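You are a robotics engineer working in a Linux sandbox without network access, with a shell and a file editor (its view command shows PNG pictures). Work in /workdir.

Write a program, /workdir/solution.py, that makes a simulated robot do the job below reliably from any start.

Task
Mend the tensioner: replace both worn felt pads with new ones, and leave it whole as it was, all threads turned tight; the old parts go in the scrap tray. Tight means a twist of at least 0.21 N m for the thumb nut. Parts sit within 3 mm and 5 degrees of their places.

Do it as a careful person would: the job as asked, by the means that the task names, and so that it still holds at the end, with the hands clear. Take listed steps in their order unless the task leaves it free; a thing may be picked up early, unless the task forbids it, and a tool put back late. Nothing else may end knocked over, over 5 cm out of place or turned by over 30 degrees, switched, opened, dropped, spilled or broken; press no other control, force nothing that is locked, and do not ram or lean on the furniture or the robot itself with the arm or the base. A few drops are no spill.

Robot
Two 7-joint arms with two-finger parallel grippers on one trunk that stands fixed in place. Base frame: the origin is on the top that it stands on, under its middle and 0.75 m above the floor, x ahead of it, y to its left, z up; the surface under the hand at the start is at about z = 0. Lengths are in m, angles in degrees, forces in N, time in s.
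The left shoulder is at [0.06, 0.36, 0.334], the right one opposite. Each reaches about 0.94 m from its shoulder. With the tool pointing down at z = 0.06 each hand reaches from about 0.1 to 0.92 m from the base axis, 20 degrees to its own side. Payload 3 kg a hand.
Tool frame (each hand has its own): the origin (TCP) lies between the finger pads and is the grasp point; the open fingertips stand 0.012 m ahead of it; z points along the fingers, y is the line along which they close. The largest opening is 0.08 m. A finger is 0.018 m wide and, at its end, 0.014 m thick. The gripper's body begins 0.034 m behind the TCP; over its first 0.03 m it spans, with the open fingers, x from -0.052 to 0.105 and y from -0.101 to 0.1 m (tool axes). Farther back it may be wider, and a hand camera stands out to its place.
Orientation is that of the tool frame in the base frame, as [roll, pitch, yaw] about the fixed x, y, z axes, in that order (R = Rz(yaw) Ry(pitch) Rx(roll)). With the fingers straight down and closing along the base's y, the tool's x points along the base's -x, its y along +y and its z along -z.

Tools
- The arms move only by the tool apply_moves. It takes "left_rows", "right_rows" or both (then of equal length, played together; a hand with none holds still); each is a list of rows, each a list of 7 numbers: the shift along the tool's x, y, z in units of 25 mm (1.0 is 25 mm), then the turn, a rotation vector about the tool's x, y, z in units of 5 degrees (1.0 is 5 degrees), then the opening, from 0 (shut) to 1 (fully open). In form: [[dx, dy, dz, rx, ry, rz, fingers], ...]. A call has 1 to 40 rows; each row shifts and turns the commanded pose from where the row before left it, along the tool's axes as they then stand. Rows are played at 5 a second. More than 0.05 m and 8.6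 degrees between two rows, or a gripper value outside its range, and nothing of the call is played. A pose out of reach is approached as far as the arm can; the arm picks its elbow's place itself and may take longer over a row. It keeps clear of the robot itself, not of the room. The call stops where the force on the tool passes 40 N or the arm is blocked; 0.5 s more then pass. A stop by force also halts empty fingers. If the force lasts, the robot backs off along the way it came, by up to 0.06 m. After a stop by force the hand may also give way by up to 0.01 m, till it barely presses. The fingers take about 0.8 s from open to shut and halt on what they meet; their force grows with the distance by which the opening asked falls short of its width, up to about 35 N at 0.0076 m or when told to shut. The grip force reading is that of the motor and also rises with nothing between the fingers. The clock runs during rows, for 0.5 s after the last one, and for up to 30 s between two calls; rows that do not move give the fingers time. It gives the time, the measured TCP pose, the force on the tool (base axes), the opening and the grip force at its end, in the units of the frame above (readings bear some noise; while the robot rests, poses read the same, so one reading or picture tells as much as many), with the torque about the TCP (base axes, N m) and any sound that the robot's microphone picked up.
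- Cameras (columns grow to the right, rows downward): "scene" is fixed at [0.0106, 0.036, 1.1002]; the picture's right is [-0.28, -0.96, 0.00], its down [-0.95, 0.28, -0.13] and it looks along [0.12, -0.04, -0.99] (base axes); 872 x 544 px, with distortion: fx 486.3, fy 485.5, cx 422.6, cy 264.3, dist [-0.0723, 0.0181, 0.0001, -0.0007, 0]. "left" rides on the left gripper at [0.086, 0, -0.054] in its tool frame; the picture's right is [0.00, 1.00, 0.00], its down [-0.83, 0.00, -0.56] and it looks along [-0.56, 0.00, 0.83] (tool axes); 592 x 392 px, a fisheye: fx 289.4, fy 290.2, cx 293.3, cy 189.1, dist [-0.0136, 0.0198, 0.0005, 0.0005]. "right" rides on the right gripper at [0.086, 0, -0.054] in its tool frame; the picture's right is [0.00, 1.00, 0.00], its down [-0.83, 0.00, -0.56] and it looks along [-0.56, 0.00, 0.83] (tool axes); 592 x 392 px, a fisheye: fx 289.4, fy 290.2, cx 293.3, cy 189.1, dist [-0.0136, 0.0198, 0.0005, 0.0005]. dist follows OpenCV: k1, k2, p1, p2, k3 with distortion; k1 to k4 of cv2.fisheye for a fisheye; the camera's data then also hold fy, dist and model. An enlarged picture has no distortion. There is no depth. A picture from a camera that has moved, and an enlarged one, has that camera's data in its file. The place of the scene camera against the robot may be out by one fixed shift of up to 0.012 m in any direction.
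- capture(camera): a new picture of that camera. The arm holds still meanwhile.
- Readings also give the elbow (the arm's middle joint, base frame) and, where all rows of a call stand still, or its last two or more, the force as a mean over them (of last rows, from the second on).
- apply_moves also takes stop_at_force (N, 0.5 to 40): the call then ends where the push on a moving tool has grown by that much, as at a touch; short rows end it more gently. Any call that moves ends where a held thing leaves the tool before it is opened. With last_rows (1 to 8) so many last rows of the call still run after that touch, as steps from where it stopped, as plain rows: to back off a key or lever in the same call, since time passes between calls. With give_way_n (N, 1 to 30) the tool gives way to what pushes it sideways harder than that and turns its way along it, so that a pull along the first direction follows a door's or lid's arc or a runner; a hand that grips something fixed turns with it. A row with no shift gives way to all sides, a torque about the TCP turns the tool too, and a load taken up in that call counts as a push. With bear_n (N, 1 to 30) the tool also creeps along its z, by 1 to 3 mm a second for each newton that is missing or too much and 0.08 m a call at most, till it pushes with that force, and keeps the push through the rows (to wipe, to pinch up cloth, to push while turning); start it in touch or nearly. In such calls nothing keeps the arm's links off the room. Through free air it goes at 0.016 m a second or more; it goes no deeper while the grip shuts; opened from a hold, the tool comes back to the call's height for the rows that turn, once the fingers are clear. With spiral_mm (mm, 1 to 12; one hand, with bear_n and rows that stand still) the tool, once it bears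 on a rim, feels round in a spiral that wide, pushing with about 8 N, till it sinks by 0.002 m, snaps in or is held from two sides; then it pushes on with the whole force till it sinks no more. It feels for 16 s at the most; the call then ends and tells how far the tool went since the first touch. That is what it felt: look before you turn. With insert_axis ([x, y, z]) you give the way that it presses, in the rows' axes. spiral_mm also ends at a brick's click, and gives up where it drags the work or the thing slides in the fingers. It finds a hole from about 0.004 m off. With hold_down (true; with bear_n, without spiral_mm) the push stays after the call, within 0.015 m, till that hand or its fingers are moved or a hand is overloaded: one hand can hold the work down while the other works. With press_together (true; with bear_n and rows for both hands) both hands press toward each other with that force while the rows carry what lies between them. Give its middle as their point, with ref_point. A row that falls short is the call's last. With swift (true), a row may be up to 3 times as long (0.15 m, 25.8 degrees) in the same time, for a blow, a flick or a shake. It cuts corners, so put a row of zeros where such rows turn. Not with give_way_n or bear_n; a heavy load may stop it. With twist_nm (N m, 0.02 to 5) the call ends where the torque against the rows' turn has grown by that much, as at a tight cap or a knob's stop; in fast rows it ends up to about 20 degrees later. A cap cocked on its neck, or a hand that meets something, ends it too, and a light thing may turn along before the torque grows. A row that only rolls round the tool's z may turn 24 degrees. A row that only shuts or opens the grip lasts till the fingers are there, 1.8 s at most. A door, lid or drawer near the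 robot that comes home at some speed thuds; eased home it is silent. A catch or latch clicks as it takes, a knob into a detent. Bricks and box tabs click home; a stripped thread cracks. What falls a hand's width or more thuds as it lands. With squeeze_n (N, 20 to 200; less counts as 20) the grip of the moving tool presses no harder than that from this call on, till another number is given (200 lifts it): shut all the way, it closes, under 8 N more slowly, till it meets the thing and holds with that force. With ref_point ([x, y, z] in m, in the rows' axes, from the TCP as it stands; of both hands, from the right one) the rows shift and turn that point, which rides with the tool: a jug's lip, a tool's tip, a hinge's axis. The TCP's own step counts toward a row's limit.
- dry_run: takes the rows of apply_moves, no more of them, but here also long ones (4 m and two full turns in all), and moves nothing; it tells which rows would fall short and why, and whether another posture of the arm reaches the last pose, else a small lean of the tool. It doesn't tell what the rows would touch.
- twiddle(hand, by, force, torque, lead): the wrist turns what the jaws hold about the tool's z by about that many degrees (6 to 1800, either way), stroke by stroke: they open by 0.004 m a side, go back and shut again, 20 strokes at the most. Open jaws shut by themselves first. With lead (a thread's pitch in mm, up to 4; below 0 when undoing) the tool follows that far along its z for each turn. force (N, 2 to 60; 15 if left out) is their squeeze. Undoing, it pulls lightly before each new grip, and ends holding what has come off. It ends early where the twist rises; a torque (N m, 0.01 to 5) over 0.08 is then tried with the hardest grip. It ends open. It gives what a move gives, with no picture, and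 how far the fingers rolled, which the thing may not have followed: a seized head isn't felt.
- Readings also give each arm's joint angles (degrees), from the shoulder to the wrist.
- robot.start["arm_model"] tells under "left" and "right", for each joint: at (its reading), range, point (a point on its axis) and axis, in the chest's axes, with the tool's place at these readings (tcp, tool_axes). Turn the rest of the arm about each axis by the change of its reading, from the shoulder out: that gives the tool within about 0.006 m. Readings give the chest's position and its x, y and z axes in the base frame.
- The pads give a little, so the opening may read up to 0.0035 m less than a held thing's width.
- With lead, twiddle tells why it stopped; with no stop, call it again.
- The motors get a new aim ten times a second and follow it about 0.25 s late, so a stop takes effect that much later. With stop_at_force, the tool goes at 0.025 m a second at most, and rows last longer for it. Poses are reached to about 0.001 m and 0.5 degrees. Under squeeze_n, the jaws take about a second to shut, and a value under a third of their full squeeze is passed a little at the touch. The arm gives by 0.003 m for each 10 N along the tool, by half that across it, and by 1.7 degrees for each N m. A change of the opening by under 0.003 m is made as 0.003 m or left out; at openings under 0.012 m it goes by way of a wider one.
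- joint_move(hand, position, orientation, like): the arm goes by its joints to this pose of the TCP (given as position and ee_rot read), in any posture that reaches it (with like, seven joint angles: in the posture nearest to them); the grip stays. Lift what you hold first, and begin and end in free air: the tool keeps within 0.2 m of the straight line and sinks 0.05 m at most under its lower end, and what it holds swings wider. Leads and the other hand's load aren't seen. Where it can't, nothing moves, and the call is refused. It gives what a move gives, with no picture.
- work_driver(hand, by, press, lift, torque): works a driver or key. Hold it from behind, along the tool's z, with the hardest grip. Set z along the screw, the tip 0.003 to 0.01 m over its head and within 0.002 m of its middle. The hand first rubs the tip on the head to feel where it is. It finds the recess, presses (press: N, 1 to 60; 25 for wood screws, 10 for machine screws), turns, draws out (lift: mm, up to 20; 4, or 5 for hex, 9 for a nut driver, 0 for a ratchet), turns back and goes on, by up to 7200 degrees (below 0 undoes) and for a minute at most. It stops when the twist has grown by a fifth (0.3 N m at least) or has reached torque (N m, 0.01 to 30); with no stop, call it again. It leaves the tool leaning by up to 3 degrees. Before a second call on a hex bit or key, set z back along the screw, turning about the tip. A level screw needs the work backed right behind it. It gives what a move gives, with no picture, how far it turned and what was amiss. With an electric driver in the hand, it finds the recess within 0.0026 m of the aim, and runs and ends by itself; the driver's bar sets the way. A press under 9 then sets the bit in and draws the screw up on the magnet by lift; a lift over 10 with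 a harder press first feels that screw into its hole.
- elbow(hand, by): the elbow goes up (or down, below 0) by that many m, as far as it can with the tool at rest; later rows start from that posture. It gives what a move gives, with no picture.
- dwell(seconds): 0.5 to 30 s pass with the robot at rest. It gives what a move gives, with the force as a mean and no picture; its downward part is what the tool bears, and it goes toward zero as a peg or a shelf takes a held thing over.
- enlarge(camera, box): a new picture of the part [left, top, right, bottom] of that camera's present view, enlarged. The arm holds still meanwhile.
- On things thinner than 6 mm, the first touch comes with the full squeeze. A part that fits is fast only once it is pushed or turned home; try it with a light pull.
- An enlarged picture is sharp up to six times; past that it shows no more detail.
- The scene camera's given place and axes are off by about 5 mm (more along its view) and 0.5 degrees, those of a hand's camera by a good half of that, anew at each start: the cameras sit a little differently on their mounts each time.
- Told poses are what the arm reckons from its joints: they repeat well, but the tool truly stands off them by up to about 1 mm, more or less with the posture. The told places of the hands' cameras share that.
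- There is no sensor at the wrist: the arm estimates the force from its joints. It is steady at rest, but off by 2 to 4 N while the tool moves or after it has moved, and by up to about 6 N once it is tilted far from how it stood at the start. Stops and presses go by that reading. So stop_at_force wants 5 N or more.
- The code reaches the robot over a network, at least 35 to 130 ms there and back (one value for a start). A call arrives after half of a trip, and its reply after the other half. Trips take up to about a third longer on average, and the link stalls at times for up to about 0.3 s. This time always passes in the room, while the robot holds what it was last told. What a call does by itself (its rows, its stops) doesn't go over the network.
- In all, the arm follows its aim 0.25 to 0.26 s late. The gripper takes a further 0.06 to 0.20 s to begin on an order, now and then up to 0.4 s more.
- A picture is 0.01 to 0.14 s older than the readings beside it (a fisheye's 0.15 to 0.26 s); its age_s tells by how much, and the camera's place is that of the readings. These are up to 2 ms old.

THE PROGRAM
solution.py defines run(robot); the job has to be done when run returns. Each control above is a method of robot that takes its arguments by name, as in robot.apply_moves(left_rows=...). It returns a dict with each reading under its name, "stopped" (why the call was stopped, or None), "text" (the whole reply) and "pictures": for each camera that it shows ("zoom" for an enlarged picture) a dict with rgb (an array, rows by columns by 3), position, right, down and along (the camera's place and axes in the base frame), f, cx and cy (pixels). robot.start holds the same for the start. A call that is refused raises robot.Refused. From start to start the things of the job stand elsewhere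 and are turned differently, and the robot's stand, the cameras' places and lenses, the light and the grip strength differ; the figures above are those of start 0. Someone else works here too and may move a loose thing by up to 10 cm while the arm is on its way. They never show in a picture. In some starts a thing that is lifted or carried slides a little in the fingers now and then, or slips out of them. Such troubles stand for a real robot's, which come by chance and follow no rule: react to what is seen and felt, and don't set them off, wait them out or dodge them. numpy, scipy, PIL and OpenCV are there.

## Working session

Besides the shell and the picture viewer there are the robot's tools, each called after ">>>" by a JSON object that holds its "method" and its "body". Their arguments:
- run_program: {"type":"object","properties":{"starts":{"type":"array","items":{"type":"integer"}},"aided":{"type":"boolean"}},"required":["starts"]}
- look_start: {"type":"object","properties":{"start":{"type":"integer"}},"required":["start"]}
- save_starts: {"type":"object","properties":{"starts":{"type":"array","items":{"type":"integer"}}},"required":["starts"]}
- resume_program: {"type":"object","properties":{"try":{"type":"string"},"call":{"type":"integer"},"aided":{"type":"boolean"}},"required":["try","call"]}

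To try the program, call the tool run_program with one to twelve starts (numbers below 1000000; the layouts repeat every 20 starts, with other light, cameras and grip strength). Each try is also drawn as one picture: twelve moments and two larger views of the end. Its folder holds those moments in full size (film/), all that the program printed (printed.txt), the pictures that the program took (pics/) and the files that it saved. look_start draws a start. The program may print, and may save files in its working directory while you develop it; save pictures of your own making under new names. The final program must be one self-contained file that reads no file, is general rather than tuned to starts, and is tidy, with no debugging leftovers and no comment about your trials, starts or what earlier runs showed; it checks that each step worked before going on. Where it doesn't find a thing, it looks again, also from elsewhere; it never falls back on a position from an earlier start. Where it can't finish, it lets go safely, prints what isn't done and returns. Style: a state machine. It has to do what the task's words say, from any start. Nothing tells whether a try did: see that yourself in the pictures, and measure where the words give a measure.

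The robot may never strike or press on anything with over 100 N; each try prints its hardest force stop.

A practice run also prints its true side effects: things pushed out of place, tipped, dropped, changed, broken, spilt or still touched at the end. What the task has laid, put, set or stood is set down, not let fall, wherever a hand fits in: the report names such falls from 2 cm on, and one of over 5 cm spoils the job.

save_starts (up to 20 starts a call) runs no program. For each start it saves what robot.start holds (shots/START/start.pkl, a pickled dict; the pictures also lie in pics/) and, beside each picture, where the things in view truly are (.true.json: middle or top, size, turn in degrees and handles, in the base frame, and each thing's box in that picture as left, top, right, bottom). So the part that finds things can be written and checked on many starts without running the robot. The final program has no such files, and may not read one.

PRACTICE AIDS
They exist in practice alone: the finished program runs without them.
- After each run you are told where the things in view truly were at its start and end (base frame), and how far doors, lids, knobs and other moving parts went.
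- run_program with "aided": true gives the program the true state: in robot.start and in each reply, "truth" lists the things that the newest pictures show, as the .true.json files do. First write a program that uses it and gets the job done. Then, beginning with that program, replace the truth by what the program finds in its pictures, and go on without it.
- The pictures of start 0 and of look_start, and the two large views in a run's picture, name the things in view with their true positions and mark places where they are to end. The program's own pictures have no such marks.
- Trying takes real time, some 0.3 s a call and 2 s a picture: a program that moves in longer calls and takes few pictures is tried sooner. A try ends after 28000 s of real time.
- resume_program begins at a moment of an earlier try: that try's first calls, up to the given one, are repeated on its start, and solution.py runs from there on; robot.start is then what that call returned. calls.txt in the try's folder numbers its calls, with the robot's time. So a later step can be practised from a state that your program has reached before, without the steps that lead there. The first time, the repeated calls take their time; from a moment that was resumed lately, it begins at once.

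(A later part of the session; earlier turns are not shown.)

```bash
cd /workdir/dev/src; cat 40_bench.py 45_plan.py
```

```text
# ---------------------------------------------------------------------------------------------
# Room on the bench
# ---------------------------------------------------------------------------------------------

TALL = 0.28
PALM_CLEARANCE, FINGER_CLEARANCE = 0.006, 0.001
NO_LOAD = np.zeros((0, 3))
PALM = np.vstack([lattice(np.linspace(-0.027, 0.027, 5), np.linspace(-0.102, 0.102, 19), [-0.035]),
                  lattice([-0.034, 0.034], np.linspace(-0.104, 0.104, 9), [-0.06, -0.1]),
                  lattice(np.linspace(0.07, 0.105, 4), np.linspace(-0.03, 0.03, 5), [-0.041]),
                  lattice([0.05, 0.12], [-0.03, 0, 0.03], [-0.075]),
                  lattice([-0.04, -0.052], [-0.02, 0, 0.02], [-0.044, -0.062, -0.082]),
                  *[arc(0, -back, 0.065, 0, 360, 12)[0] for back in (0.12, 0.17, 0.22, 0.29)]])


def finger_points(opening):
    """Points on the skin of the fingers, in the tool frame."""
    tip = lattice([-0.009, 0, 0.009], opening / 2 + np.array([0, 0.007, 0.014]), [0.012])
    link = lattice([-0.01, 0.01], [opening / 2], [0]) + np.array([[[0, 0.02, -0.008]], [[0, 0.032, -0.02]]])
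    finger = np.vstack([tip, *link])
    return np.vstack([finger, finger * [1, -1, 1]])


def footprint(kind, grown=0.0):
    """Points over the bottom of a rectangle round a part, in the part's frame."""
    xs, ys = (np.linspace(-half, half, int(half / 0.005) + 2)
              for half in (kind.length / 2 + grown, kind.width / 2 + grown))
    return lattice(xs, ys, [-kind.height])


def skin(kind):
    """Points over a part's surface, in its own frame."""
    if kind is NUT:
        rings = (0, 0.015), (NUT.boss - NUT.height, 0.015), (-NUT.height, 0.008)
        return np.vstack([arc(0, z, radius, 0, 360, 16)[0] for z, radius in rings])
    return np.vstack([footprint(kind), footprint(kind) + kind.height * UP])


@dataclass(frozen=True, eq=False)
class Box:
    """Something that stands on the bench, given by the middle of its top and its extent."""
    pose: Frame
    length: float
    width: float
    loose: bool = False

    def covers(self, points, margin=0.0):
        local = np.abs(self.pose.inverse().apply(points))
        return (local[..., 0] < self.length / 2 + margin) & (local[..., 1] < self.width / 2 + margin)


LEFT_COLUMN = Box(Frame.level(0.02, 0.36, TALL), 0.22, 0.13)
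LEFT_FOOT = [Box(Frame.level(-0.015, 0.36, 0.02), 0.15, 0.185), Box(Frame.level(0.06, 0.36, 0.02, 45), 0.125, 0.125)]


def box_of(part):
    frame = Frame.level(*part.middle[:2], 0, part.bearing)
    points = (frame.inverse() @ part.pose).apply(skin(part.kind))
    return Box(frame.at_height(points[:, 2].max()), *2 * np.abs(points[:, :2]).max(0), loose=True)


def boxes_at(pose, sizes):
    return [Box((pose @ Frame.level(x, y, 0)).at_height(top), length, width) for x, y, top, length, width in sizes]


def tensioner_boxes(site, stack=MENDED_STACK, with_nuts=(True, True)):
    """Base, its tabs, spool, pedestal, the parts of the stack, and the studs or their nuts."""
    sizes = [(0, 0.0485, BASE_TOP, 0.140, 0.177), (0, 0, 0.008, 0.186, 0.030),
             (0, 0.085, 0.088, 0.076, 0.076), (0, 0, PEDESTAL_TOP, 0.090, 0.030)]
    for kind in stack:
        sizes.append((0, 0, sizes[-1][2] + kind.height, kind.length, kind.width))
    for x, with_nut in zip((STUD_OFFSET, -STUD_OFFSET), with_nuts):
        sizes.append((x, 0, 0.09, NUT.width, NUT.width) if with_nut else (x, 0, STUD_TOP, 0.008, 0.008))
    return boxes_at(site, sizes)


def tray_boxes(tray):
    """Floor and walls."""
    x, y = (TRAY.length - TRAY_WALL) / 2, (TRAY.width - TRAY_WALL) / 2
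    return boxes_at(tray, [(0, 0, TRAY_FLOOR, TRAY.length, TRAY.width),
                           *[(side * x, 0, TRAY.height, TRAY_WALL, TRAY.width) for side in (-1, 1)],
                           *[(0, side * y, TRAY.height, TRAY.length, TRAY_WALL) for side in (-1, 1)]])


class Bench:
    """How tall things on the bench can be at most: space through which the mat was seen is free."""
    CELL = 0.005

    def __init__(self):
        self.grid = ground_grid(0.0, self.CELL)
        self.heights = np.full(self.grid.shape[:2], TALL, np.float32)

    def add(self, view):
        bare = bare_mat(view)
        for z in (0.0, 0.03, 0.06, 0.09, 0.13, 0.18):
            pixels, told = plan_pixels(view, self.grid + z * UP)
            free = cv2.erode(told * cv2.remap(bare, np.float32(pixels), None, cv2.INTER_NEAREST), np.ones((3, 3)))
            self.heights[(free > 0) & (self.heights > z)] = z

    def clear(self, box):
        """Forget a low thing that has been taken away."""
        self.heights[box.covers(self.grid, 0.02) & (self.heights < 0.07)] = 0

    def lies_open(self, kind, pose):
        """Whether there is room round a part, as there is not round a picture of one."""
        rim = footprint(kind, 0.018)
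        rim = rim[~Box(Frame.level(0, 0, 0), kind.length, kind.width).covers(rim, 0.012)]
        return np.mean(self.heights[self.cells(pose.apply(rim))] < 0.07) > 0.5

    def cells(self, points):
        index = np.rint((points[..., :2] - self.grid[0, 0, :2]) / self.CELL).astype(int)
        return tuple(np.moveaxis(np.clip(index, 0, np.array(self.heights.shape) - 1), -1, 0))


class Room:
    """The free space over a bench on which these boxes stand; ignored ones are about to be moved."""

    def __init__(self, bench, boxes, ignored=()):
        self.bench, self.boxes = bench, boxes
        heights = bench.heights.copy()
        for box in [*boxes, *ignored]:
            heights[box.covers(bench.grid, 0.018)] = 0
        by_robot = LEFT_COLUMN.covers(bench.grid, 0.07) | (bench.grid[..., 0] < -0.02)
        heights[by_robot] = 0       # the arm keeps clear of the robot by itself
        for box in (*LEFT_FOOT, LEFT_COLUMN):
            heights[box.covers(bench.grid)] = box.pose.p[2]
        heights = cv2.morphologyEx(heights, cv2.MORPH_OPEN, np.ones((3, 3)))
        self.heights = cv2.dilate(heights, np.ones((3, 3)))

    def without_loose(self):
        room = copy(self)
        room.boxes = [box for box in self.boxes if not box.loose]
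        return room

    def has(self, points, margin=0.004):
        if (points[:, 2] < self.heights[self.bench.cells(points)]).any():
            return False
        for box in self.boxes:
            low = points[points[:, 2] < box.pose.p[2]]
            if len(low) and box.covers(low, margin).any():
                return False
        return True

    def takes(self, stance, load=NO_LOAD, opening=None):
        """Whether the hand fits in here, together with the points of its load."""
        tool, fingers = stance.frame, finger_points(stance.opening if opening is None else opening)
        return (self.has(tool.apply(PALM) - PALM_CLEARANCE * UP)
                and self.has(tool.apply(fingers) - FINGER_CLEARANCE * UP, 0.002)
                and self.has(tool.apply(load) + 0.004 * UP))

    def is_solid(self, points):
        """Which points lie within a box or something tall."""
        solid = self.heights[self.bench.cells(points)] > 0.1
        for box in self.boxes:
            solid |= box.covers(points) & (points[..., 2] < box.pose.p[2] - 0.001)
        return solid

    def gaps_under(self, points):
        """How far points lie over the mat or the top of a box; below 0 if they are a little sunk into it."""
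        gaps = points[..., 2]
        for box in self.boxes:
            over = points[..., 2] - box.pose.p[2]
            if box.loose:       # it may have been knocked aside
                over = np.abs(over)
            gaps = np.where(box.covers(points, -0.004) & (over > -0.01), np.minimum(gaps, over), gaps)
        return gaps

    def openness(self, height):
        """For each cell, the distance to the nearest thing that is taller than this."""
        free = self.heights < height
        for box in self.boxes:
            free &= ~box.covers(self.bench.grid) | (box.pose.p[2] < height)
        return cv2.distanceTransform(np.uint8(free), cv2.DIST_L2, 5) * self.bench.CELL


# ---------------------------------------------------------------------------------------------
# Choosing grasps, places and ways
# ---------------------------------------------------------------------------------------------

TRAVEL = 0.12       # TCP height for carrying parts about
HIGH = 0.31         # TCP height from which the hand clears all on the bench
NEAR = 0.035        # the last of a descent goes by feel
LEAST_PITCH = -25


def plain_hold(kind):
    """The frame of a part in the tool frame when it is held squarely by its middle."""
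    return Frame(kind.grip_height * UP, turn('x', 180))


def pinch(kind):
    """Felt is only pinched, since it binds on the studs when squeezed hard."""
    return kind.width - 0.0018


@dataclass(frozen=True)
class Grasp:
    """A way to take hold of a part: off its middle, askew to it, with the hand leant."""
    along: float = 0.0
    skew: float = 0.0
    pitch: float = 0.0
    flip: float = 0.0
    depth: float = 0.0      # lower than on a part that lies flat
    play: float = 0.016     # between the open fingers and the part

    def offset(self, part, heading):
        """From the part's middle to the point between the fingers."""
        slope = np.radians(part.slope(part.bearing + self.flip))
        return self.along * (np.cos(slope) * direction(heading) + np.sin(slope) * UP)

    def stance(self, part):
        kind, bearing = part.kind, part.bearing + self.flip
        skew, pitch = np.radians([abs(self.skew), abs(self.pitch)])
        dip = 0.012 * (np.cos(pitch) - 1) + 0.009 * np.sin(pitch)
        rise = kind.grip_height - kind.middle[2] + dip - self.depth
        point = part.middle + self.offset(part, bearing) + rise * UP
        opening = kind.width / np.cos(skew) + 0.018 * np.tan(skew) + self.play
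        return Stance(point, wrap(bearing + self.skew, natural_heading(point)), self.pitch, 0.0, opening)

    def hold(self, part):
        """The part's frame in the tool frame once the fingers have shut and squared it."""
        stance, bearing = self.stance(part), part.bearing + self.flip
        shift = self.offset(part, bearing) - self.offset(part, stance.heading) * np.cos(np.radians(self.skew / 1.5))
        return stance.frame.inverse() @ Part.lying(part.kind, part.middle + shift, stance.heading,
                                                   part.slope(bearing)).pose

    def bites(self, kind):
        """Whether the fingers can close on both long sides of a part."""
        skew = np.radians(abs(self.skew))
        spread = (kind.width / 2 + 0.009 * np.sin(skew)) * np.tan(skew) + 0.009 * np.cos(skew)
        return kind is NUT or abs(self.along) + spread < kind.length / 2 + 0.001

    def awkwardness(self, part):
        set_down, at_last = righted(part.kind, part.slope(part.bearing + self.flip) - self.pitch)
        depth = abs(self.depth - (0 if part.is_level else 0.005))
        return (abs(self.along) / 0.012 + abs(self.skew) / 12 + abs(self.pitch) / 8 + self.flip / 400
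                + depth / 0.002 + (0.016 - self.play) / 0.004 + abs(at_last) / 2 + abs(wrap(set_down - at_last)) / 7)


def righted(kind, lean):
    """The slope at which to set down a part that slopes by lean in an upright hand, and that at which it will rest.

    The hand cannot lean far enough to right a nut that is upside down, but it can stand it on its rim.
    """
    aims = ((0, 62, 30), (90, 16, 50), (-90, 16, 50), (180, 25, 30)) if kind is NUT else ((0, 90, 30),)
    for aim, slack, most_pitch in aims:
        slope = wrap(lean + np.clip(wrap(aim - lean), LEAST_PITCH, most_pitch))
        if abs(wrap(slope - aim)) <= slack:
            return slope, aim
    return lean, 180


def grasps(part):
    """All ways to take a part that lies loose, the plainest first."""
    if part.kind is NUT:
        alongs, skews, flips = [0], [0], range(0, 360, 15)
        if not part.is_level:
            skews, flips = (0, 12, -12), (0, 180)
    else:
        alongs, skews = (0, 0.012, -0.012, 0.024, -0.024, 0.035, -0.035), (0, 15, -15, 30, -30, 45, -45)
        flips = () if part.is_on_edge else (0, 180)
    depths, plays = ([0], [0.016]) if part.lies_on_mat else ((0.005, 0.002, 0, -0.002, -0.004), (0.016, 0.008))
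    options = product(alongs, skews, (0, 10, -10, 19, -19, LEAST_PITCH, 30, 40), flips, depths, plays)
    biting = [grasp for grasp in starmap(Grasp, options) if grasp.bites(part.kind)]
    return sorted(biting, key=lambda grasp: grasp.awkwardness(part))


def shoves(part, room):
    """For each free shift of a part, the strokes of the shut fingers that bring it about; the most helpful first."""
    body = part.pose.apply(skin(part.kind)) + 0.003 * UP
    openness = np.minimum(0.04, room.openness(0.005)) + np.minimum(0.15, room.openness(0.1))
    fixed, options = room.without_loose(), []
    for far, face, slant in product((0.07, 0.035), (0, 90, 180, 270), (0, 25, -25)):
        way = direction(part.bearing + face + slant)
        if all(fixed.has(body + near * way, -0.003) for near in np.arange(far, 0.015, -0.015)):
            gain = (openness[room.bench.cells(body + far * way)] - openness[room.bench.cells(body)]).mean()
            if part.is_on_edge and face % 180 and far < 0.05:   # it topples when pushed at its top
                options.append((gain + 1, pushes(part, far * way, face, [box_of(part).pose.p[2] + 0.005])))
            if part.kind is NUT or face % 180 or not slant:     # a bar that is pushed by its end runs straight
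                options.append((gain, pushes(part, far * way, face, (0.016, 0.028))))
            if part.kind.soft and part.is_level and far > 0.05:
                options.append((gain / 2, drags(part, far * way)))
    return [strokes for _, strokes in sorted(options, key=lambda option: -option[0])]


def pushes(part, shift, face, heights):
    """Strokes, as (start, end), that push a part from behind, along its bearing turned by face."""
    box, ahead = box_of(part), direction(part.bearing + face)
    behind = part.middle - ahead * ((box.width if face % 180 else box.length) / 2 + 0.02)
    asides = (0, 0.03, -0.03) if face % 180 and part.kind is not NUT else (0,)
    for pitch, z, aside, swing in product((0, -20, 20), heights, asides, (0, 90, 180, 270, 45, 135, 225, 315)):
        point = behind + aside * direction(part.bearing)
        start = Stance(point, wrap(part.bearing + face + swing, natural_heading(point)), pitch, 0.0, 0.0).at_height(z)
        if z - 0.009 < box.pose.p[2]:
            yield start, start.shifted(shift + 0.008 * ahead)


def drags(part, shift):
    """Strokes that slide felt by its top."""
    for pitch, along, swing in product((0, -20, 20), (0, 0.025, -0.025), range(-135, 136, 15)):
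        point = part.pose.apply([along, 0, 0.014])
        start = Stance(point, natural_heading(point) + swing, pitch, 0.0, 0.0)
        yield start, start.shifted(shift)


def parking_places(kind, yaws, grasp, site, room, others):
    """Poses on the bare mat from which a part is easily taken again with a grasp.

    The best lie near the tensioner, but in the open and away from the other loose parts.
    """
    spots = lattice(np.arange(0.12, 0.6, 0.015), np.arange(-0.45, 0.4, 0.015), [kind.height])
    spots = spots[[0.34 < apart(spot, SHOULDER) < 0.68 for spot in spots]]
    cost = np.linalg.norm(spots - site.p, axis=1)
    for height, wish, weight in ((0.1, 0.17, 2.5), (0.005, 0.08, 1.5)):
        cost -= weight * np.minimum(wish, room.openness(height)[room.bench.cells(spots)])
    for part in others:
        wish = 0.16 if part.kind is NEW_PAD else 0.08
        cost += 2 * np.maximum(0, wish - np.linalg.norm(spots - part.pose.p, axis=1))
    for elbow_room, spot, yaw in product((0.03, 0.01), spots[np.argsort(cost)], yaws):
        pose = Frame.level(*spot, yaw)
        again = grasp.stance(Part(kind, pose))
        nearby = (again.shifted(0.4 * elbow_room * direction(way)) for way in (0, 90, 180, 270))
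        if (may_reach(again) and may_reach(hover_over(again))
                and room.has(pose.apply(footprint(kind, elbow_room)) + 0.001 * UP) and all(map(room.takes, nearby))):
            yield pose


def tray_places(tray, floors):
    """Poses in the tray for a pad, each with the height of what it will rest on; the plainest first.

    The tray may stand too near the shoulder for an upright hand, so the pad may also be tipped.
    """
    def awkwardness(option):
        floor, _, across, along, roll, pitch, _ = option
        return floor, abs(roll) + 1.6 * abs(pitch) - 400 * abs(across) + 200 * abs(along)

    options = product(floors, (0, 90), (0.023, -0.023, 0.012, -0.012, 0), (0, 0.012, -0.012),
                      (0, 8, -8, 14, -14, 20, -20), (0, 10, -10, 20, -20, 30), (0, 180))
    for floor, yaw, across, along, roll, pitch, flip in sorted(options, key=awkwardness):
        pose = tray.facing(-90) @ Frame.level(0, 0, 0, yaw) @ Frame.level(along, across, 0, flip)
        yield pose @ Frame(np.zeros(3), turn('xy', [roll, -pitch])), floor


def low_ways(here, goal, hub):
    """Ways to a stance: straight, round a corner, or by way of the tensioner, which is the hub.

    The hand rather does not turn over the tensioner, where whatever slips out would hit an edge.
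    """
    inner, outer = sorted((here.p, goal.p), key=lambda point: apart(point, hub))
    corners = [np.array([a[0], b[1], max(TRAVEL, min(a[2], b[2]))]) for a, b in ((inner, outer), (outer, inner))]
    if apart(inner, hub) < 0.06 < apart(outer, hub):
        yield [replace(here, p=outer), replace(goal, p=outer), goal]
    yield [goal]
    for via in (*corners, hub):
        yield [replace(here, p=via), replace(goal, p=via), goal]
        yield [Stance(via, goal.heading, opening=goal.opening), goal]
        yield [Stance(via, here.heading, opening=goal.opening), goal]


def high_ways(here, goal, hub):
    """Ways up and over everything on the bench."""
    up, over = here.at_height(max(HIGH, here.p[2])), goal.at_height(max(HIGH, goal.p[2]))
    yield [up, over, goal]
    yield [up, Stance(hub, -90, opening=goal.opening).at_height(HIGH), over, goal]


def lookouts(spot, heading):
    """Stances with a heading from which the hand's camera sees a spot, the best first."""
    for aside, z in ((0, 0.15), (0, 0.22), (0.06, 0.15), (0.06, 0.22), (0.11, 0.22), (0.11, HIGH)):
        for way in range(0, 360, 60 if aside else 360):
            shift = (0.03 + 0.3 * aside) * direction(heading) + aside * direction(way)
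            yield Stance(np.array([*spot[:2], z]) + shift, heading)


def hover_over(goal):
    """Where the hand waits above a stance: straight up at first, then back along its lean."""
    near, axis = goal.raised(NEAR), goal.frame.R[:, 2]
    return near.shifted(axis * max(0.0, TRAVEL - near.p[2]) / axis[2])
```

```bash
cd /workdir/dev/src; sed -n 1,400p 50_job.py
```

```text
# ---------------------------------------------------------------------------------------------
# The job
# ---------------------------------------------------------------------------------------------

LOOKOUTS = [Stance(np.array(point), heading, pitch) for point, heading, pitch in (
    ([0.36, -0.20, 0.36], -90, 12), ([0.27, 0.10, 0.31], -90, 12), ([0.24, 0.24, 0.31], -90, 20),
    ([0.22, 0.12, 0.31], 0, 12), ([0.24, 0.10, 0.31], -200, 20), ([0.40, -0.25, 0.31], -200, 12),
    ([0.36, -0.15, 0.31], -20, 12))]
OFF_THE_WALL = np.array([-0.04, 0.0, 0.035])
LEFT_ARM_AWAY = dict(position=[0.367, 0.419, 0.832], orientation=[-173.0, 8.9, -179.1],
                     like=[60, -8, -60, 35, 0, 140, 0])

TO_UNDO, OFF, TO_TIGHTEN, TIGHT = 'to undo', 'off', 'to tighten', 'tight'
HALF_TURNS = 13                 # from where a nut's thread takes until it is home
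LEAD = 0.000625                 # of half a turn
UNDO_FROM, TIGHTEN_FROM = -160, 20
LEAST_TWIST, AMPLE_TWIST = 0.27, 0.45
PATIENCE, MOST_STEPS = 20, 200


class Job:
    """The state machine. Each state is a method that returns the next state."""

    def __init__(self, robot):
        self.robot, self.arm, self.left_arm = robot, Arm(robot, 'right'), Arm(robot, 'left')
        self.bench, self.mount, self.mat = Bench(), np.zeros(6), None
        self.site = self.tray = None        # the frames of the guard in its place, and of the tray
        self.stack = list(WORN_STACK)
        self.nuts, self.half_turns = [TO_UNDO, TO_UNDO], [HALF_TURNS, HALF_TURNS]
        self.idle_twist = []
        self.loose, self.scrap = [], []     # parts on the bench; poses of pads in the tray's frame
        self.refuted, self.taken = [], []   # parts that were not there; places found occupied
        self.tried = []                     # grasps and shoves that have not got the part that is sought
        self.held = self.hold = None        # the kind in the hand, and its frame in the tool's
        self.doubts = False                 # whether the last hold could not be made out
        self.astray = None                  # the part to be searched for if the step fails
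        self.fell = False                   # whether that part was not set down but slipped out
        self.views, self.tour = [], iter(LOOKOUTS)
        self.resume = self.make_room

    def run(self):
        state, troubles = self.make_room, 0
        for _ in range(MOST_STEPS):
            try:
                state = state()
            except (Trouble, self.robot.Refused) as trouble:
                print(f'Trouble in {state.__name__}: {trouble}')
                state, troubles = self.recover, troubles + 1
            if state is None:
                return
            if troubles > PATIENCE:
                break
        self.give_up()

    # ----- states: getting ready

    def make_room(self):
        left, right = (arm.stance.shifted(OFF_THE_WALL) for arm in (self.left_arm, self.arm))
        self.left_arm.move(left, left.at_height(0.45), replace(left, p=np.array([0.46, 0.40, 0.68])))
        self.resume = self.survey
        self.robot.joint_move(hand='left', **LEFT_ARM_AWAY)
        self.arm.move(right, right.at_height(0.42), replace(LOOKOUTS[0].at_height(0.42), heading=-135))
        return self.survey

    def survey(self):
        """Find the tensioner by its guard, seen alike from two places."""
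        views = []
        for lookout in LOOKOUTS:
            self.arm.move(lookout)
            views.append(self.look())
            guard = find_guard(views[-1])
            if guard and may_reach(over := Stance(guard.at_height(HIGH).p + [-0.02, 0.03, 0], -90, 12)):
                self.arm.move(over)
                views.append(self.look())
                if (again := find_guard(views[-1])) and apart(guard.p, again.p) < 0.025:
                    self.site, self.views = again.facing(-90), views
                    return self.measure
        raise Trouble('the tensioner is not in sight')

    def measure(self):
        """Look at the guard from all round, for its exact place and the camera's."""
        views = []
        for swing, z in ((0, 0.22), (-80, 0.13), (0, 0.12), (80, 0.13)):
            self.arm.move(Stance(self.site.at_height(z).p, self.site.yaw + swing))
            views.append(self.look())
        mount, site = calibrate(views, self.site, studs_with_nuts)
        if min(support(view, GUARD, site, studs_with_nuts(site)) for view in views) < 0.75:
            raise Trouble('the guard could not be measured')
        self.mount, self.site = mount, site
        for view in [*self.views, views[0]][::-1]:
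            view.camera = view.told.nudged(mount)
            self.note_tray(view)
            self.note(view, NEW_PAD)
        self.resume = self.decide
        return self.decide

    def decide(self):
        if self.held is WORN_PAD and self.holds_level():
            return self.discard
        if self.held is not None:
            if self.held is not self.wanted or not self.holds_squarely():
                return self.set_aside
            return self.start_nut if self.held is NUT else self.fit_part
        if self.astray is not None:
            return self.search
        if not all(part.lies_on_mat for part in self.loose):
            return self.fetch
        if TO_UNDO in self.nuts:
            return self.undo_nut
        if TO_TIGHTEN in self.nuts:
            return self.tighten_nut
        if self.wanted is not None:
            return self.fetch
        return self.lift_off if self.stack != MENDED_STACK[:len(self.stack)] else self.inspect

    # ----- states: taking apart

    def undo_nut(self):
        stud = self.nuts.index(TO_UNDO)
        self.reach_nut(stud, UNDO_FROM)
        for _ in range(HALF_TURNS + 8):
            self.grip_nut(stud, UNDO_FROM)
            self.arm.move(replace(self.arm.stance, heading=UNDO_FROM + 180), swing=22.5)
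            self.half_turns[stud] = max(-1, self.half_turns[stud] - 1)
            if self.half_turns[stud] < 0 and self.arm.feel(self.arm.height + 0.008, 8, 0.002, slack=0.01):
                self.nuts[stud], self.held, self.hold = OFF, NUT, plain_hold(NUT)
                self.rise()
                return self.set_aside
        raise Trouble('a thumb nut does not come off')

    def lift_off(self):
        part = Part(self.stack[-1], self.seat(self.stack))
        self.go(Grasp().stance(part).at_height(TRAVEL))
        self.stack.pop()
        self.astray = part
        if not self.sits(self.look(), part, bare_studs(self.site)):
            raise Trouble(f'the {part.kind.name} is not seen on the stack')
        self.take(part, Grasp())
        return self.decide

    def set_aside(self):
        """Put the held part down on the mat, as nearly flat and upright as the hand can."""
        kind, room, here = self.held, self.room(whole=True), self.arm.stance
        leeway = 0.006 if self.measure_hold() else 0.02
        slope, at_last = righted(kind, Part(kind, here.frame @ self.hold).slope(here.heading) - here.pitch)
        yaws = [here.heading, *range(-270, 90, 45 if self.holds_level() else 15)] if kind is NUT else (-90, -180, 0)
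        next_grasp = Grasp(pitch=LEAST_PITCH if at_last == 180 else 0)
        places = (Part.lying(kind, pose.p, pose.yaw, slope).pose
                  for pose in parking_places(kind, yaws, next_grasp, self.site, room, self.loose))
        way, goal = self.plan(room, (self.stance_on(pose, 0.0) for pose in places))
        self.arm.move(*way)
        self.put_down(goal, leeway)
        if abs(slope) < 3:
            self.astray = Part(kind, Frame.level(*self.astray.pose.p[:2], kind.height, self.astray.pose.yaw))
            if self.sight(self.astray):
                self.loose.insert(0, self.astray)
                self.astray = None
        return self.decide

    def discard(self):
        if self.tray is None and not self.look_about(self.note_tray):
            raise Trouble('the scrap tray is nowhere in sight')
        tray = self.tray
        floors = [TRAY_FLOOR + level * WORN_PAD.height for level in range(len(self.scrap) + 1)]
        way, goal = self.plan(self.room(), starmap(self.stance_on, tray_places(tray, floors)))
        self.arm.move(*way)
        if not self.note_tray(self.look()):
            if not self.look_about(self.note_tray):
                raise Trouble('the scrap tray is nowhere in sight')
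            return self.discard
        if apart(self.tray.p, tray.p) > 0.004 or abs(wrap(self.tray.yaw - tray.yaw)) > 3:
            return self.discard
        self.put_down(goal, 0.012)
        view, pad = self.look(), self.astray.pose
        self.note_tray(view)
        for seen in patches(view, WORN_PAD, pad.p[2]):
            if self.astray and apart(seen.p, pad.p) < 0.015 and self.in_tray(seen):
                self.scrap.append(self.tray.inverse() @ seen)
                self.astray = None
        return self.decide

    # ----- states: putting together

    def fetch(self):
        """Pick up a part that has fallen awkwardly, or else the one that is wanted next."""
        part = self.sought
        if part is None:
            return self.comb
        if part.kind is not NUT and part.tilt < 20 and apart(part.middle, self.site.p) < 0.005:
            return self.press_home
        room = self.room(but=part)
        options = ((grasp, grasp.stance(part)) for grasp in grasps(part))
        options = {stance: grasp for grasp, stance in options if stance.opening <= WIDE_OPEN}
        try:
            way, goal = self.plan(room, (goal for goal in options if room.takes(goal, opening=part.kind.width)))
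        except Trouble:
            return self.shove
        self.arm.move(*way)
        grasp, planned = options[goal], part.pose
        for reach in (0.012, 0.016) if part.lies_on_mat else ():
            seen = self.sight(part) or part.located
            if not seen or apart(part.pose.p, planned.p) > reach or abs(wrap(part.pose.yaw - planned.yaw)) > 8:
                self.arm.move(way[-1])
                if not seen:
                    self.loose.remove(part)
                    self.astray = part
                return self.decide
            self.arm.move(grasp.stance(part).raised(NEAR))
        self.loose.remove(part)
        self.take(part, grasp)
        may_be_upside_down = part.kind is NUT and not part.lies_on_mat
        return self.set_aside if may_be_upside_down else self.decide

    def fit_part(self):
        """Lower the held part over the studs."""
        kind = self.held
        seat = self.seat([*self.stack, kind])
        above = seat.at_height(STUD_TOP + kind.height + 0.012)
        self.go(self.stance_for(seat).at_height(TRAVEL))
        self.arm.move(self.stance_for(above))
        if not self.is_held_well():
            self.rise()
            return self.set_aside
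        self.arm.settle(self.stance_for(above))
        home = self.stance_for(seat).p[2]
        for _ in range(3):
            if self.arm.feel(home - (0.0005 if kind.soft else 0.004), shift=0.002):
                break
            if self.arm.height < home + 0.002:
                break
            self.arm.feel_round(8, 3)
        if self.arm.height > home + 0.003:
            raise Trouble(f'the {kind.name} does not go down on the studs')
        self.let_go()
        self.arm.feel(STUD_TOP + 0.014, 10, 0.005)
        self.arm.move(Grasp().stance(Part(kind, seat)).at_height(TRAVEL))
        if not self.sits(self.look(), Part(kind, seat), bare_studs(self.site)):
            raise Trouble(f'the {kind.name} does not sit in its place')
        self.stack.append(kind)
        self.astray = None
        return self.decide

    def start_nut(self):
        stud = self.nuts.index(OFF)
        seat = Frame.level(*studs(self.site)[stud][:2], NUT_TOP + HALF_TURNS * LEAD, TIGHTEN_FROM)
        self.go(self.stance_for(seat).at_height(TRAVEL))
        if not self.is_held_well():
            return self.set_aside
        goal = self.stance_for(seat)
        self.arm.settle(goal.raised(0.015))
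        if self.arm.feel(goal.p[2] - 0.006, shift=0.002):
            raise Trouble('the thumb nut met no stud')
        if self.arm.height > goal.p[2] + 0.004:
            self.arm.feel_round(6, 3)
        if self.arm.height > goal.p[2] + 0.004:
            raise Trouble('the thumb nut does not go onto its stud')
        self.let_go()
        self.nuts[stud], self.half_turns[stud], self.astray = TO_TIGHTEN, 0, None
        return self.tighten_nut

    def tighten_nut(self):
        stud = self.nuts.index(TO_TIGHTEN)
        self.reach_nut(stud, TIGHTEN_FROM)
        twist = 0.0
        for _ in range(HALF_TURNS + 10):
            self.grip_nut(stud, TIGHTEN_FROM)
            end = replace(self.arm.stance, heading=TIGHTEN_FROM - 180)
            if self.half_turns[stud] < HALF_TURNS - 2 and not self.arm.play([end], swing=22.5, twist_nm=0.3):
                self.idle_twist.append(self.arm.read('moment')[2])
            else:
                twist = self.turn_by_feel(end)
            if twist >= LEAST_TWIST:
                break
            self.half_turns[stud] += self.arm.stance.heading < end.heading + 90
        if twist < LEAST_TWIST or self.half_turns[stud] < HALF_TURNS - 4:
            self.nuts[stud], self.half_turns[stud] = TO_UNDO, min(self.half_turns[stud], HALF_TURNS)
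            raise Trouble('a thumb nut does not come home tight on its thread')
        print(f'A thumb nut is tight, at {twist:.2f} N m.')
        self.nuts[stud] = TIGHT
        self.rise()
        return self.decide

    def inspect(self):
        self.go(Stance(self.site.at_height(TRAVEL).p, self.site.yaw))
        if not self.sits(self.look(), Part(GUARD, self.site), studs_with_nuts(self.site)):
            raise Trouble('the guard is not seen in its place')
        self.go(LOOKOUTS[0])
        print('The tensioner is mended.')

    # ----- states: when something has gone wrong

    def recover(self):
        if self.resume != self.decide:
            self.arm.move(self.arm.stance.at_height(max(HIGH, self.arm.stance.p[2])))
            return self.resume
        self.arm.rest()
        if not self.grips(self.held):
            self.fell |= self.held is not None
            self.let_go()
        self.arm.ease()
        self.rise()
        return self.decide if self.held is None else self.set_aside

    def search(self):
        """Find out where a part has got to."""
        lost, self.astray = self.astray, None
        part = self.locate(lost)
        if part is None:
            self.refuted.append(lost)
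            raise Trouble(f'the {lost.kind.name} is not near where it was')
        self.enter(part)
        return self.decide

    def comb(self):
        """Look all over the bench for the part that is wanted: from afar, and then spot by spot."""
        kind = self.wanted
        if self.look_about(lambda view: self.note(view, kind, 0.25)):
            self.astray = self.loose.pop() if kind is NUT else None     # which may lie upside down
            return self.decide
        spots = lattice((0.08, 0.26, 0.44), np.arange(-0.54, 0.55, 0.18), [kind.height])
        for spot in sorted(spots, key=lambda spot: apart(spot, self.site.p)):
            if part := self.locate(Part(kind, Frame.level(*spot))):
                self.enter(part)
                return self.decide
        print(f'The {kind.name} is nowhere on the bench.')
        return self.give_up

    def press_home(self):
        """Press down a part that has slipped back onto the studs, where it may hang askew, to lift it anew."""
        part = self.sought
        seat = self.seat([*self.stack, part.kind])
        self.go(Stance(seat.at_height(TRAVEL).p, seat.yaw, opening=0.0))
        self.loose.remove(part)
        self.stack.append(part.kind)
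        self.arm.feel(seat.p[2] + 0.0125, 10)
        self.rise()
        return self.lift_off

    def shove(self):
        """Bring a part that the fingers cannot get round into the open."""
        noted = self.sought
        self.loose.remove(noted)
        part = noted if noted.located else self.locate(noted)
        if part is None:
            self.refuted.append(noted)
            return self.decide
        if apart(part.middle, noted.middle) > 0.01 or part.kind is WORN_PAD and self.in_tray(part.pose):
            self.enter(part)
            return self.decide
        room, strokes = self.room(but=part), {}
        for options in shoves(part, room):
            strokes.update(islice((stroke for stroke in options if all(self.fits(room, end) for end in stroke)), 40))
        try:
            way, start = self.plan(room, strokes)
        except Trouble:
            for neighbour in self.loose:
                neighbour.hinders = apart(neighbour.middle, part.middle) < 0.1
            self.loose.insert(0, part)
            self.tried = []
            raise
        self.astray = part
        self.tried.append(start)
        self.arm.move(*way, start.raised(NEAR))
        on_top = box_of(part).covers(start.p)
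        if self.arm.feel(start.p[2] - 0.008 * on_top) != on_top:
            self.arm.play([strokes[start].at_height(self.arm.stance.p[2] - 0.002 * on_top)], 0.004, stop_at_force=20)
            self.bench.clear(box_of(part))
        self.rise()
        return self.search

    def give_up(self):
        try:
            if self.held is not None:
                self.rise()
                self.set_aside()
        except (Trouble, self.robot.Refused):
            self.arm.play([self.arm.stance.at_height(0.012)], 0.004, stop_at_force=6)
        self.arm.fingers(min(WIDE_OPEN, self.arm.read('opening') + 0.02))
        self.arm.play([self.arm.stance.at_height(HIGH)])
        print(f'Not finished. On the studs: {", ".join(kind.name for kind in self.stack) or "nothing"}; '
              f'thumb nuts: {" and ".join(self.nuts)}; worn pads in the tray: {len(self.scrap)} of 2.')

    # ----- what is known

    @property
    def wanted(self):
        """The kind of part to be brought next, if any."""
        if self.stack.count(WORN_PAD) + len(self.scrap) < 2:
            return WORN_PAD
        if self.stack == MENDED_STACK:
            return NUT if OFF in self.nuts else None
        return MENDED_STACK[len(self.stack)] if self.stack == MENDED_STACK[:len(self.stack)] else None

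    @property
    def sought(self):
        """The loose part to be picked up next, if one is known."""
        due = (part for part in self.loose if part.hinders or not part.lies_on_mat or part.kind is self.wanted)
        return min(due, key=lambda part: (not part.hinders, part.lies_on_mat), default=None)

    @property
```

```bash
cd /workdir/dev/src; sed -n 401,710p 50_job.py
```

```text
    def scrapped(self):
        return [Part(WORN_PAD, self.tray @ pose) for pose in self.scrap]

    def enter(self, part):
        """Enter a part that has been found. What fell where it belongs counts as loose, to be set down anew."""
        kind, seat = part.kind, self.seat([*self.stack, part.kind])
        fell, self.fell = self.fell, False
        stud = int(np.argmin([apart(part.pose.p, stud) for stud in studs(self.site)]))
        if kind is NUT and part.tilt < 1 and apart(part.pose.p, studs(self.site)[stud]) < 0.004:
            self.nuts[stud], self.half_turns[stud] = TO_TIGHTEN if self.stack == MENDED_STACK else TO_UNDO, 0
        elif kind is not NUT and part.is_level and np.linalg.norm(part.pose.p - seat.p) < 0.004 and not fell:
            self.stack.append(kind)
        elif kind is WORN_PAD and self.in_tray(part.pose) and not fell:
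            self.scrap.append(self.tray.inverse() @ part.pose)
        else:
            self.loose.insert(0, part)

    def seat(self, stack):
        """The pose of the top part of a stack."""
        return self.site.at_height(PEDESTAL_TOP + sum(kind.height for kind in stack))

    def room(self, but=None, whole=False):
        """The room on the bench without one of the parts, or as it will be with the tensioner whole."""
        state = () if whole else (self.stack, [nut != OFF for nut in self.nuts])
        boxes = tensioner_boxes(self.site, *state) + (tray_boxes(self.tray) if self.tray else [])
        boxes += [box_of(part) for part in self.loose + self.scrapped if part is not but]
        return Room(self.bench, boxes + self.taken * whole, [box_of(but)] if but else [])

    def in_tray(self, pose):
        return bool(self.tray and Box(self.tray, TRAY.length, TRAY.width).covers(pose.apply(skin(WORN_PAD))).all())

    def grips(self, kind):
        """Whether the fingers are shut on something about as wide as a part of this kind."""
        return (kind is not None and 0.6 * kind.width < self.arm.read('opening') < kind.width + 0.008
                and self.arm.read('finger_force') > 1.0)

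    @property
    def slide(self):
        """How the held part is off a plain hold."""
        return plain_hold(self.held).inverse() @ self.hold

    def holds_level(self):
        return self.slide.angle < 32 and abs(self.slide.R[2, 1]) < 0.1

    def holds_squarely(self):
        squeezed = self.held.soft and self.arm.stance.opening == 0
        return (abs(self.slide.p[0]) < 0.006 and abs(self.slide.p[2]) < 0.003 and not squeezed
                and Part(self.held, self.slide).tilt < 4)

    def stance_for(self, pose):
        """How the hand must stand for the part that it holds to have a pose."""
        tool = pose @ self.hold.inverse()
        return Stance.of(tool, self.arm.stance.opening, natural_heading(tool.p))

    def stance_on(self, pose, floor):
        """The same, at the height at which the part, or else the hand, comes down on a floor."""
        stance = self.stance_for(pose)
        lowest = [stance.frame.apply(points)[:, 2].min() - clearance for points, clearance in (
            (self.hold.apply(skin(self.held)), 0), (finger_points(self.held.width + 0.01), FINGER_CLEARANCE + 0.0002),
            (PALM, PALM_CLEARANCE + 0.0002))]
        return stance.raised(floor - min(lowest))

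    # ----- looking

    def look(self):
        self.arm.rest()
        picture = self.robot.capture(camera='right')['pictures']['right']
        if self.mat is None:
            self.mat = mat_colour(View(picture, self.mount, (1, 1, 1)))
        view = View(picture, self.mount, self.mat)
        if self.held is not PLATE:      # which mirrors the mat
            self.bench.add(view)
        return view

    def look_about(self, finds):
        """Look from one place after another until a picture shows what is sought. Returns whether one did."""
        for lookout in self.tour:
            way = self.route(self.room(), replace(lookout, opening=self.arm.stance.opening if self.held else WIDE_OPEN))
            if way:
                self.arm.move(*way)
                if finds(self.look()):
                    return True
        self.tour, self.refuted = iter(LOOKOUTS), []
        return False

    def note(self, view, kind, least=0.5):
        """Remember what may be loose parts of a kind. Returns whether there were new ones."""
        count = len(self.loose)
        for guess in patches(view, kind, kind.height):
            known = any(apart(guess.p, part.pose.p) < 0.02 for part in self.loose + self.scrapped + self.refuted)
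            if not known and apart(guess.p, self.site.p) > 0.035 and self.bench.lies_open(kind, guess):
                pose = snap_level(view, kind, guess, 0.008)
                if support(view, kind, pose) > least:
                    self.loose.append(Part(kind, pose))
        return len(self.loose) > count

    def note_tray(self, view):
        tray = find_tray(view, self.tray)
        self.tray = tray or self.tray
        return tray is not None

    def sight(self, part):
        """Bring the pose of a part on the mat up to date. Returns whether it is still there."""
        view = self.look()
        pose = snap_level(view, part.kind, part.pose, 0.012)
        if not is_there(view, part.kind, pose):
            return False
        part.pose = pose
        return True

    def locate(self, part):
        """Look from all sides round the place where a part was. Returns it as it now lies, or None."""
        spot, room = part.middle, self.room(but=part)
        for _ in range(2):
            views, headings = [], natural_heading(spot) + np.arange(-120, 121, 60)
            for heading in headings[::1 if self.arm.stance.heading < headings[2] else -1]:
                if way := next(filter(None, (self.route(room, stance) for stance in lookouts(spot, heading))), None):
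                    self.arm.move(*way)
                    views.append(self.look())
            if len(views) < 2:
                return None
            room = self.room(but=part)
            found, is_sure = make_out(views, part.kind, spot, room)
            if apart(found.middle, spot) < (0.08 if is_sure else 0.03):
                break
            spot = found.middle
        return found if is_sure else None

    def sits(self, view, part, uprights):
        """Whether a part is seen in its place on the studs."""
        pose = vote(view, part.kind, part.pose, (0.0015, 0.0015, 0, 0, 0, 1.5), uprights)
        pose = fit(view, part.kind, pose, (0.001, 0.001, 0.001, 0, 0, 1), uprights)
        return support(view, part.kind, pose, uprights) > 0.55

    def measure_hold(self):
        """See how the part sits in the fingers. Returns whether that could be told."""
        view, kind, tool = self.look(), self.held, self.arm.frame
        if not self.grips(kind):
            raise Trouble(f'the {kind.name} has left the fingers')
        if self.slide.angle > 45:
            return False
        if kind.soft:       # which is squeezed, and may stay a little askew
            kind = replace(kind, width=min(self.arm.read('opening'), kind.width))
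        pose = vote(view, kind, tool @ self.hold, (0.011, 0, 0.004, 0, 8, 6 * kind.soft))
        spin = 0 if kind is NUT else 2 if kind.soft else 0.3
        pose = fit(view, kind, pose, (0.002, 0.0004, 0.002, 0.3, 2, spin))
        if support(view, kind, pose) < 0.6:
            return False
        self.hold = tool.inverse() @ pose
        return True

    def is_held_well(self):
        """If the hold cannot be made out, the part is taken anew once; after that feel has to do."""
        self.doubts = not self.measure_hold() and not self.doubts
        return not self.doubts and self.holds_squarely()

    # ----- doing

    def fits(self, room, stance, winding=140):
        load = (self.hold.apply(skin(self.held)), self.held.width + 0.01) if self.held else ()
        return may_reach(stance, winding) and room.takes(stance, *load)

    def route(self, room, goal, below=(), kinds=(low_ways, high_ways)):
        """A free way in reach to a stance, from which the hand can go on to those below."""
        here, hub = self.arm.stance, self.site.at_height(TRAVEL).p
        if not all(self.fits(room, stance) for stance in (*below[::-1], goal)):
            return None
        for ways in kinds:
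            free = (way for way in ways(here, goal, hub) if all(
                self.fits(room, stance, 160) if ways is low_ways else may_reach(stance, 160)
                for stance in steps(here, way, 0.02, 10)))
            for way in islice(free, 3):
                hitch = self.arm.hitch([*way, *below])
                if hitch is None:
                    return way
                if 'no clear posture' in hitch:
                    return None
        return None

    def plan(self, room, goals):
        """One of the first of these low stances that can be reached, and the way to its hover.

        What slips out on a high way bounces far, so a low way to a worse stance is preferred.
        """
        goals = (goal for goal in goals if self.fits(room, goal) and not goal.is_among(self.arm.balks + self.tried))
        while batch := list(islice(goals, 12 if self.held else 1)):
            for ways, goal in product((low_ways, high_ways), batch):
                if way := self.route(room, hover_over(goal), (goal.raised(NEAR), goal), [ways]):
                    return way, goal
        raise Trouble('there is no room for the hand')

    def go(self, goal):
        way = self.route(self.room(), goal)
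        if way is None:
            raise Trouble('there is no free way')
        self.arm.move(*way)

    def rise(self):
        """Go up to the height for travel, by feel as long as the fingers are among things."""
        if not self.arm.feel(max(self.arm.stance.p[2], min(self.arm.stance.p[2] + 0.025, 0.105)), 15, 0.005):
            raise Trouble('the hand is caught')
        self.arm.move(self.arm.stance.at_height(max(TRAVEL, self.arm.stance.p[2])), shift=0.015)

    def shut(self, part):
        """Shut the fingers on a part. Returns whether they hold it.

        To pinch felt they start from close by, and again if they have overshot.
        """
        if not (part.kind.soft and part.is_level):
            self.arm.fingers(0.0)
            return self.grips(part.kind)
        for gap in (0.003, 0.004, 0.0025, 0.005):
            self.arm.fingers(part.kind.width + gap)
            self.arm.fingers(pinch(part.kind))
            self.arm.rest()
            if 1.8 < self.arm.read('finger_force') < 7:
                break
        return self.grips(part.kind)

    def take(self, part, grasp):
        """Shut the fingers on a part and lift it, slowly as long as it may be on the studs."""
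        kind, goal, self.astray = part.kind, grasp.stance(part), part
        self.tried.append(goal)
        self.arm.settle(goal.raised(NEAR))
        if not self.arm.feel(goal.p[2], 8) and self.arm.height > goal.p[2] + 0.003:
            raise Trouble(f'the fingers met something over the {kind.name}')
        if not self.shut(part):
            raise Trouble(f'the fingers did not shut on the {kind.name}')
        self.held, self.hold = kind, grasp.hold(part)
        self.bench.clear(box_of(part))
        on_studs = apart(goal.p, self.site.p) < 0.06
        if not self.arm.feel(max(goal.p[2] + 0.02, (STUD_TOP + 0.025) * on_studs), 15, 0.004):
            raise Trouble(f'the {kind.name} is caught')
        self.arm.move(replace(hover_over(goal), opening=self.arm.stance.opening), shift=0.02)
        if not self.grips(kind):
            raise Trouble(f'the {kind.name} has left the fingers')
        self.tour, self.refuted, self.tried = iter(LOOKOUTS), [], []

    def put_down(self, goal, leeway):
        kind = self.held
        self.arm.move(goal.raised(NEAR), shift=0.02)
        self.arm.feel(goal.p[2] - (0.0005 if kind.soft else 0.004))
        if self.arm.height > goal.p[2] + leeway:
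            self.taken.append(box_of(Part(kind, self.arm.frame @ self.hold)))
            raise Trouble(f'something lies where the {kind.name} was to go')
        self.let_go()
        goal = replace(goal, opening=self.arm.stance.opening)
        self.arm.move(goal.raised(NEAR), hover_over(goal), shift=0.02)

    def let_go(self):
        """Open the fingers a little. What they held is astray until it has been seen again."""
        opening = self.arm.read('opening')
        if self.held is not None:
            self.astray, opening = Part(self.held, self.arm.frame @ self.hold), max(opening, self.held.width)
        self.held = self.hold = None
        self.arm.fingers(min(WIDE_OPEN, opening + 0.01))

    def nut_stance(self, stud, heading):
        z = NUT_TOP + NUT.grip_height + max(0, HALF_TURNS - self.half_turns[stud]) * LEAD
        return Stance(np.array([*studs(self.site)[stud][:2], z]), heading, opening=NUT.width + 0.01)

    def reach_nut(self, stud, heading):
        goal = self.nut_stance(stud, heading)
        if np.linalg.norm(goal.p - self.arm.stance.p) > 0.008:
            self.go(goal.at_height(TRAVEL))
            self.arm.settle(goal.raised(0.025))
            if not self.arm.feel(goal.p[2], 8, 0.005):
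                self.miss_nut(stud)

    def grip_nut(self, stud, heading):
        """Open, swing back to the start of a stroke, and shut on the nut."""
        here, start = self.arm.stance, self.nut_stance(stud, heading)
        self.arm.move(replace(here, opening=start.opening), replace(start, heading=here.heading), start, start,
                      replace(start, opening=0.0), swing=22.5)
        if abs(self.arm.read('opening') - NUT.width) > 0.004:
            self.miss_nut(stud)

    def miss_nut(self, stud):
        if self.half_turns[stud] < 3:       # so loose that it may have come off
            self.nuts[stud], self.astray = OFF, Part(NUT, Frame.level(*studs(self.site)[stud]))
        raise Trouble('the fingers did not get hold of a thumb nut')

    def turn_by_feel(self, end):
        """Turn a nut on in small steps. Returns the twist at which it came to bear, or 0.

        With a weak grip the fingers ride over the knurl, and so open a little, before the twist is ample.
        The reading has an offset, so the twist is taken as its fall when the fingers open.
        """
        idle = np.median(self.idle_twist or [0.0])
        twists, narrowest = [], self.arm.read('opening')
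        for stance in steps(self.arm.stance, [end], 0.01, 6):
            self.arm.move(stance)
            twists.append(self.arm.read('moment')[2])
            narrowest = min(narrowest, self.arm.read('opening'))
            rides, peak = self.arm.read('opening') > narrowest + 0.0004, max(twists[-4:])
            if peak - idle > (LEAST_TWIST if rides else AMPLE_TWIST):
                self.arm.fingers(NUT.width + 0.01)
                return peak - self.arm.read('moment')[2]
        return 0.0


def run(robot):
    Job(robot).run()
```

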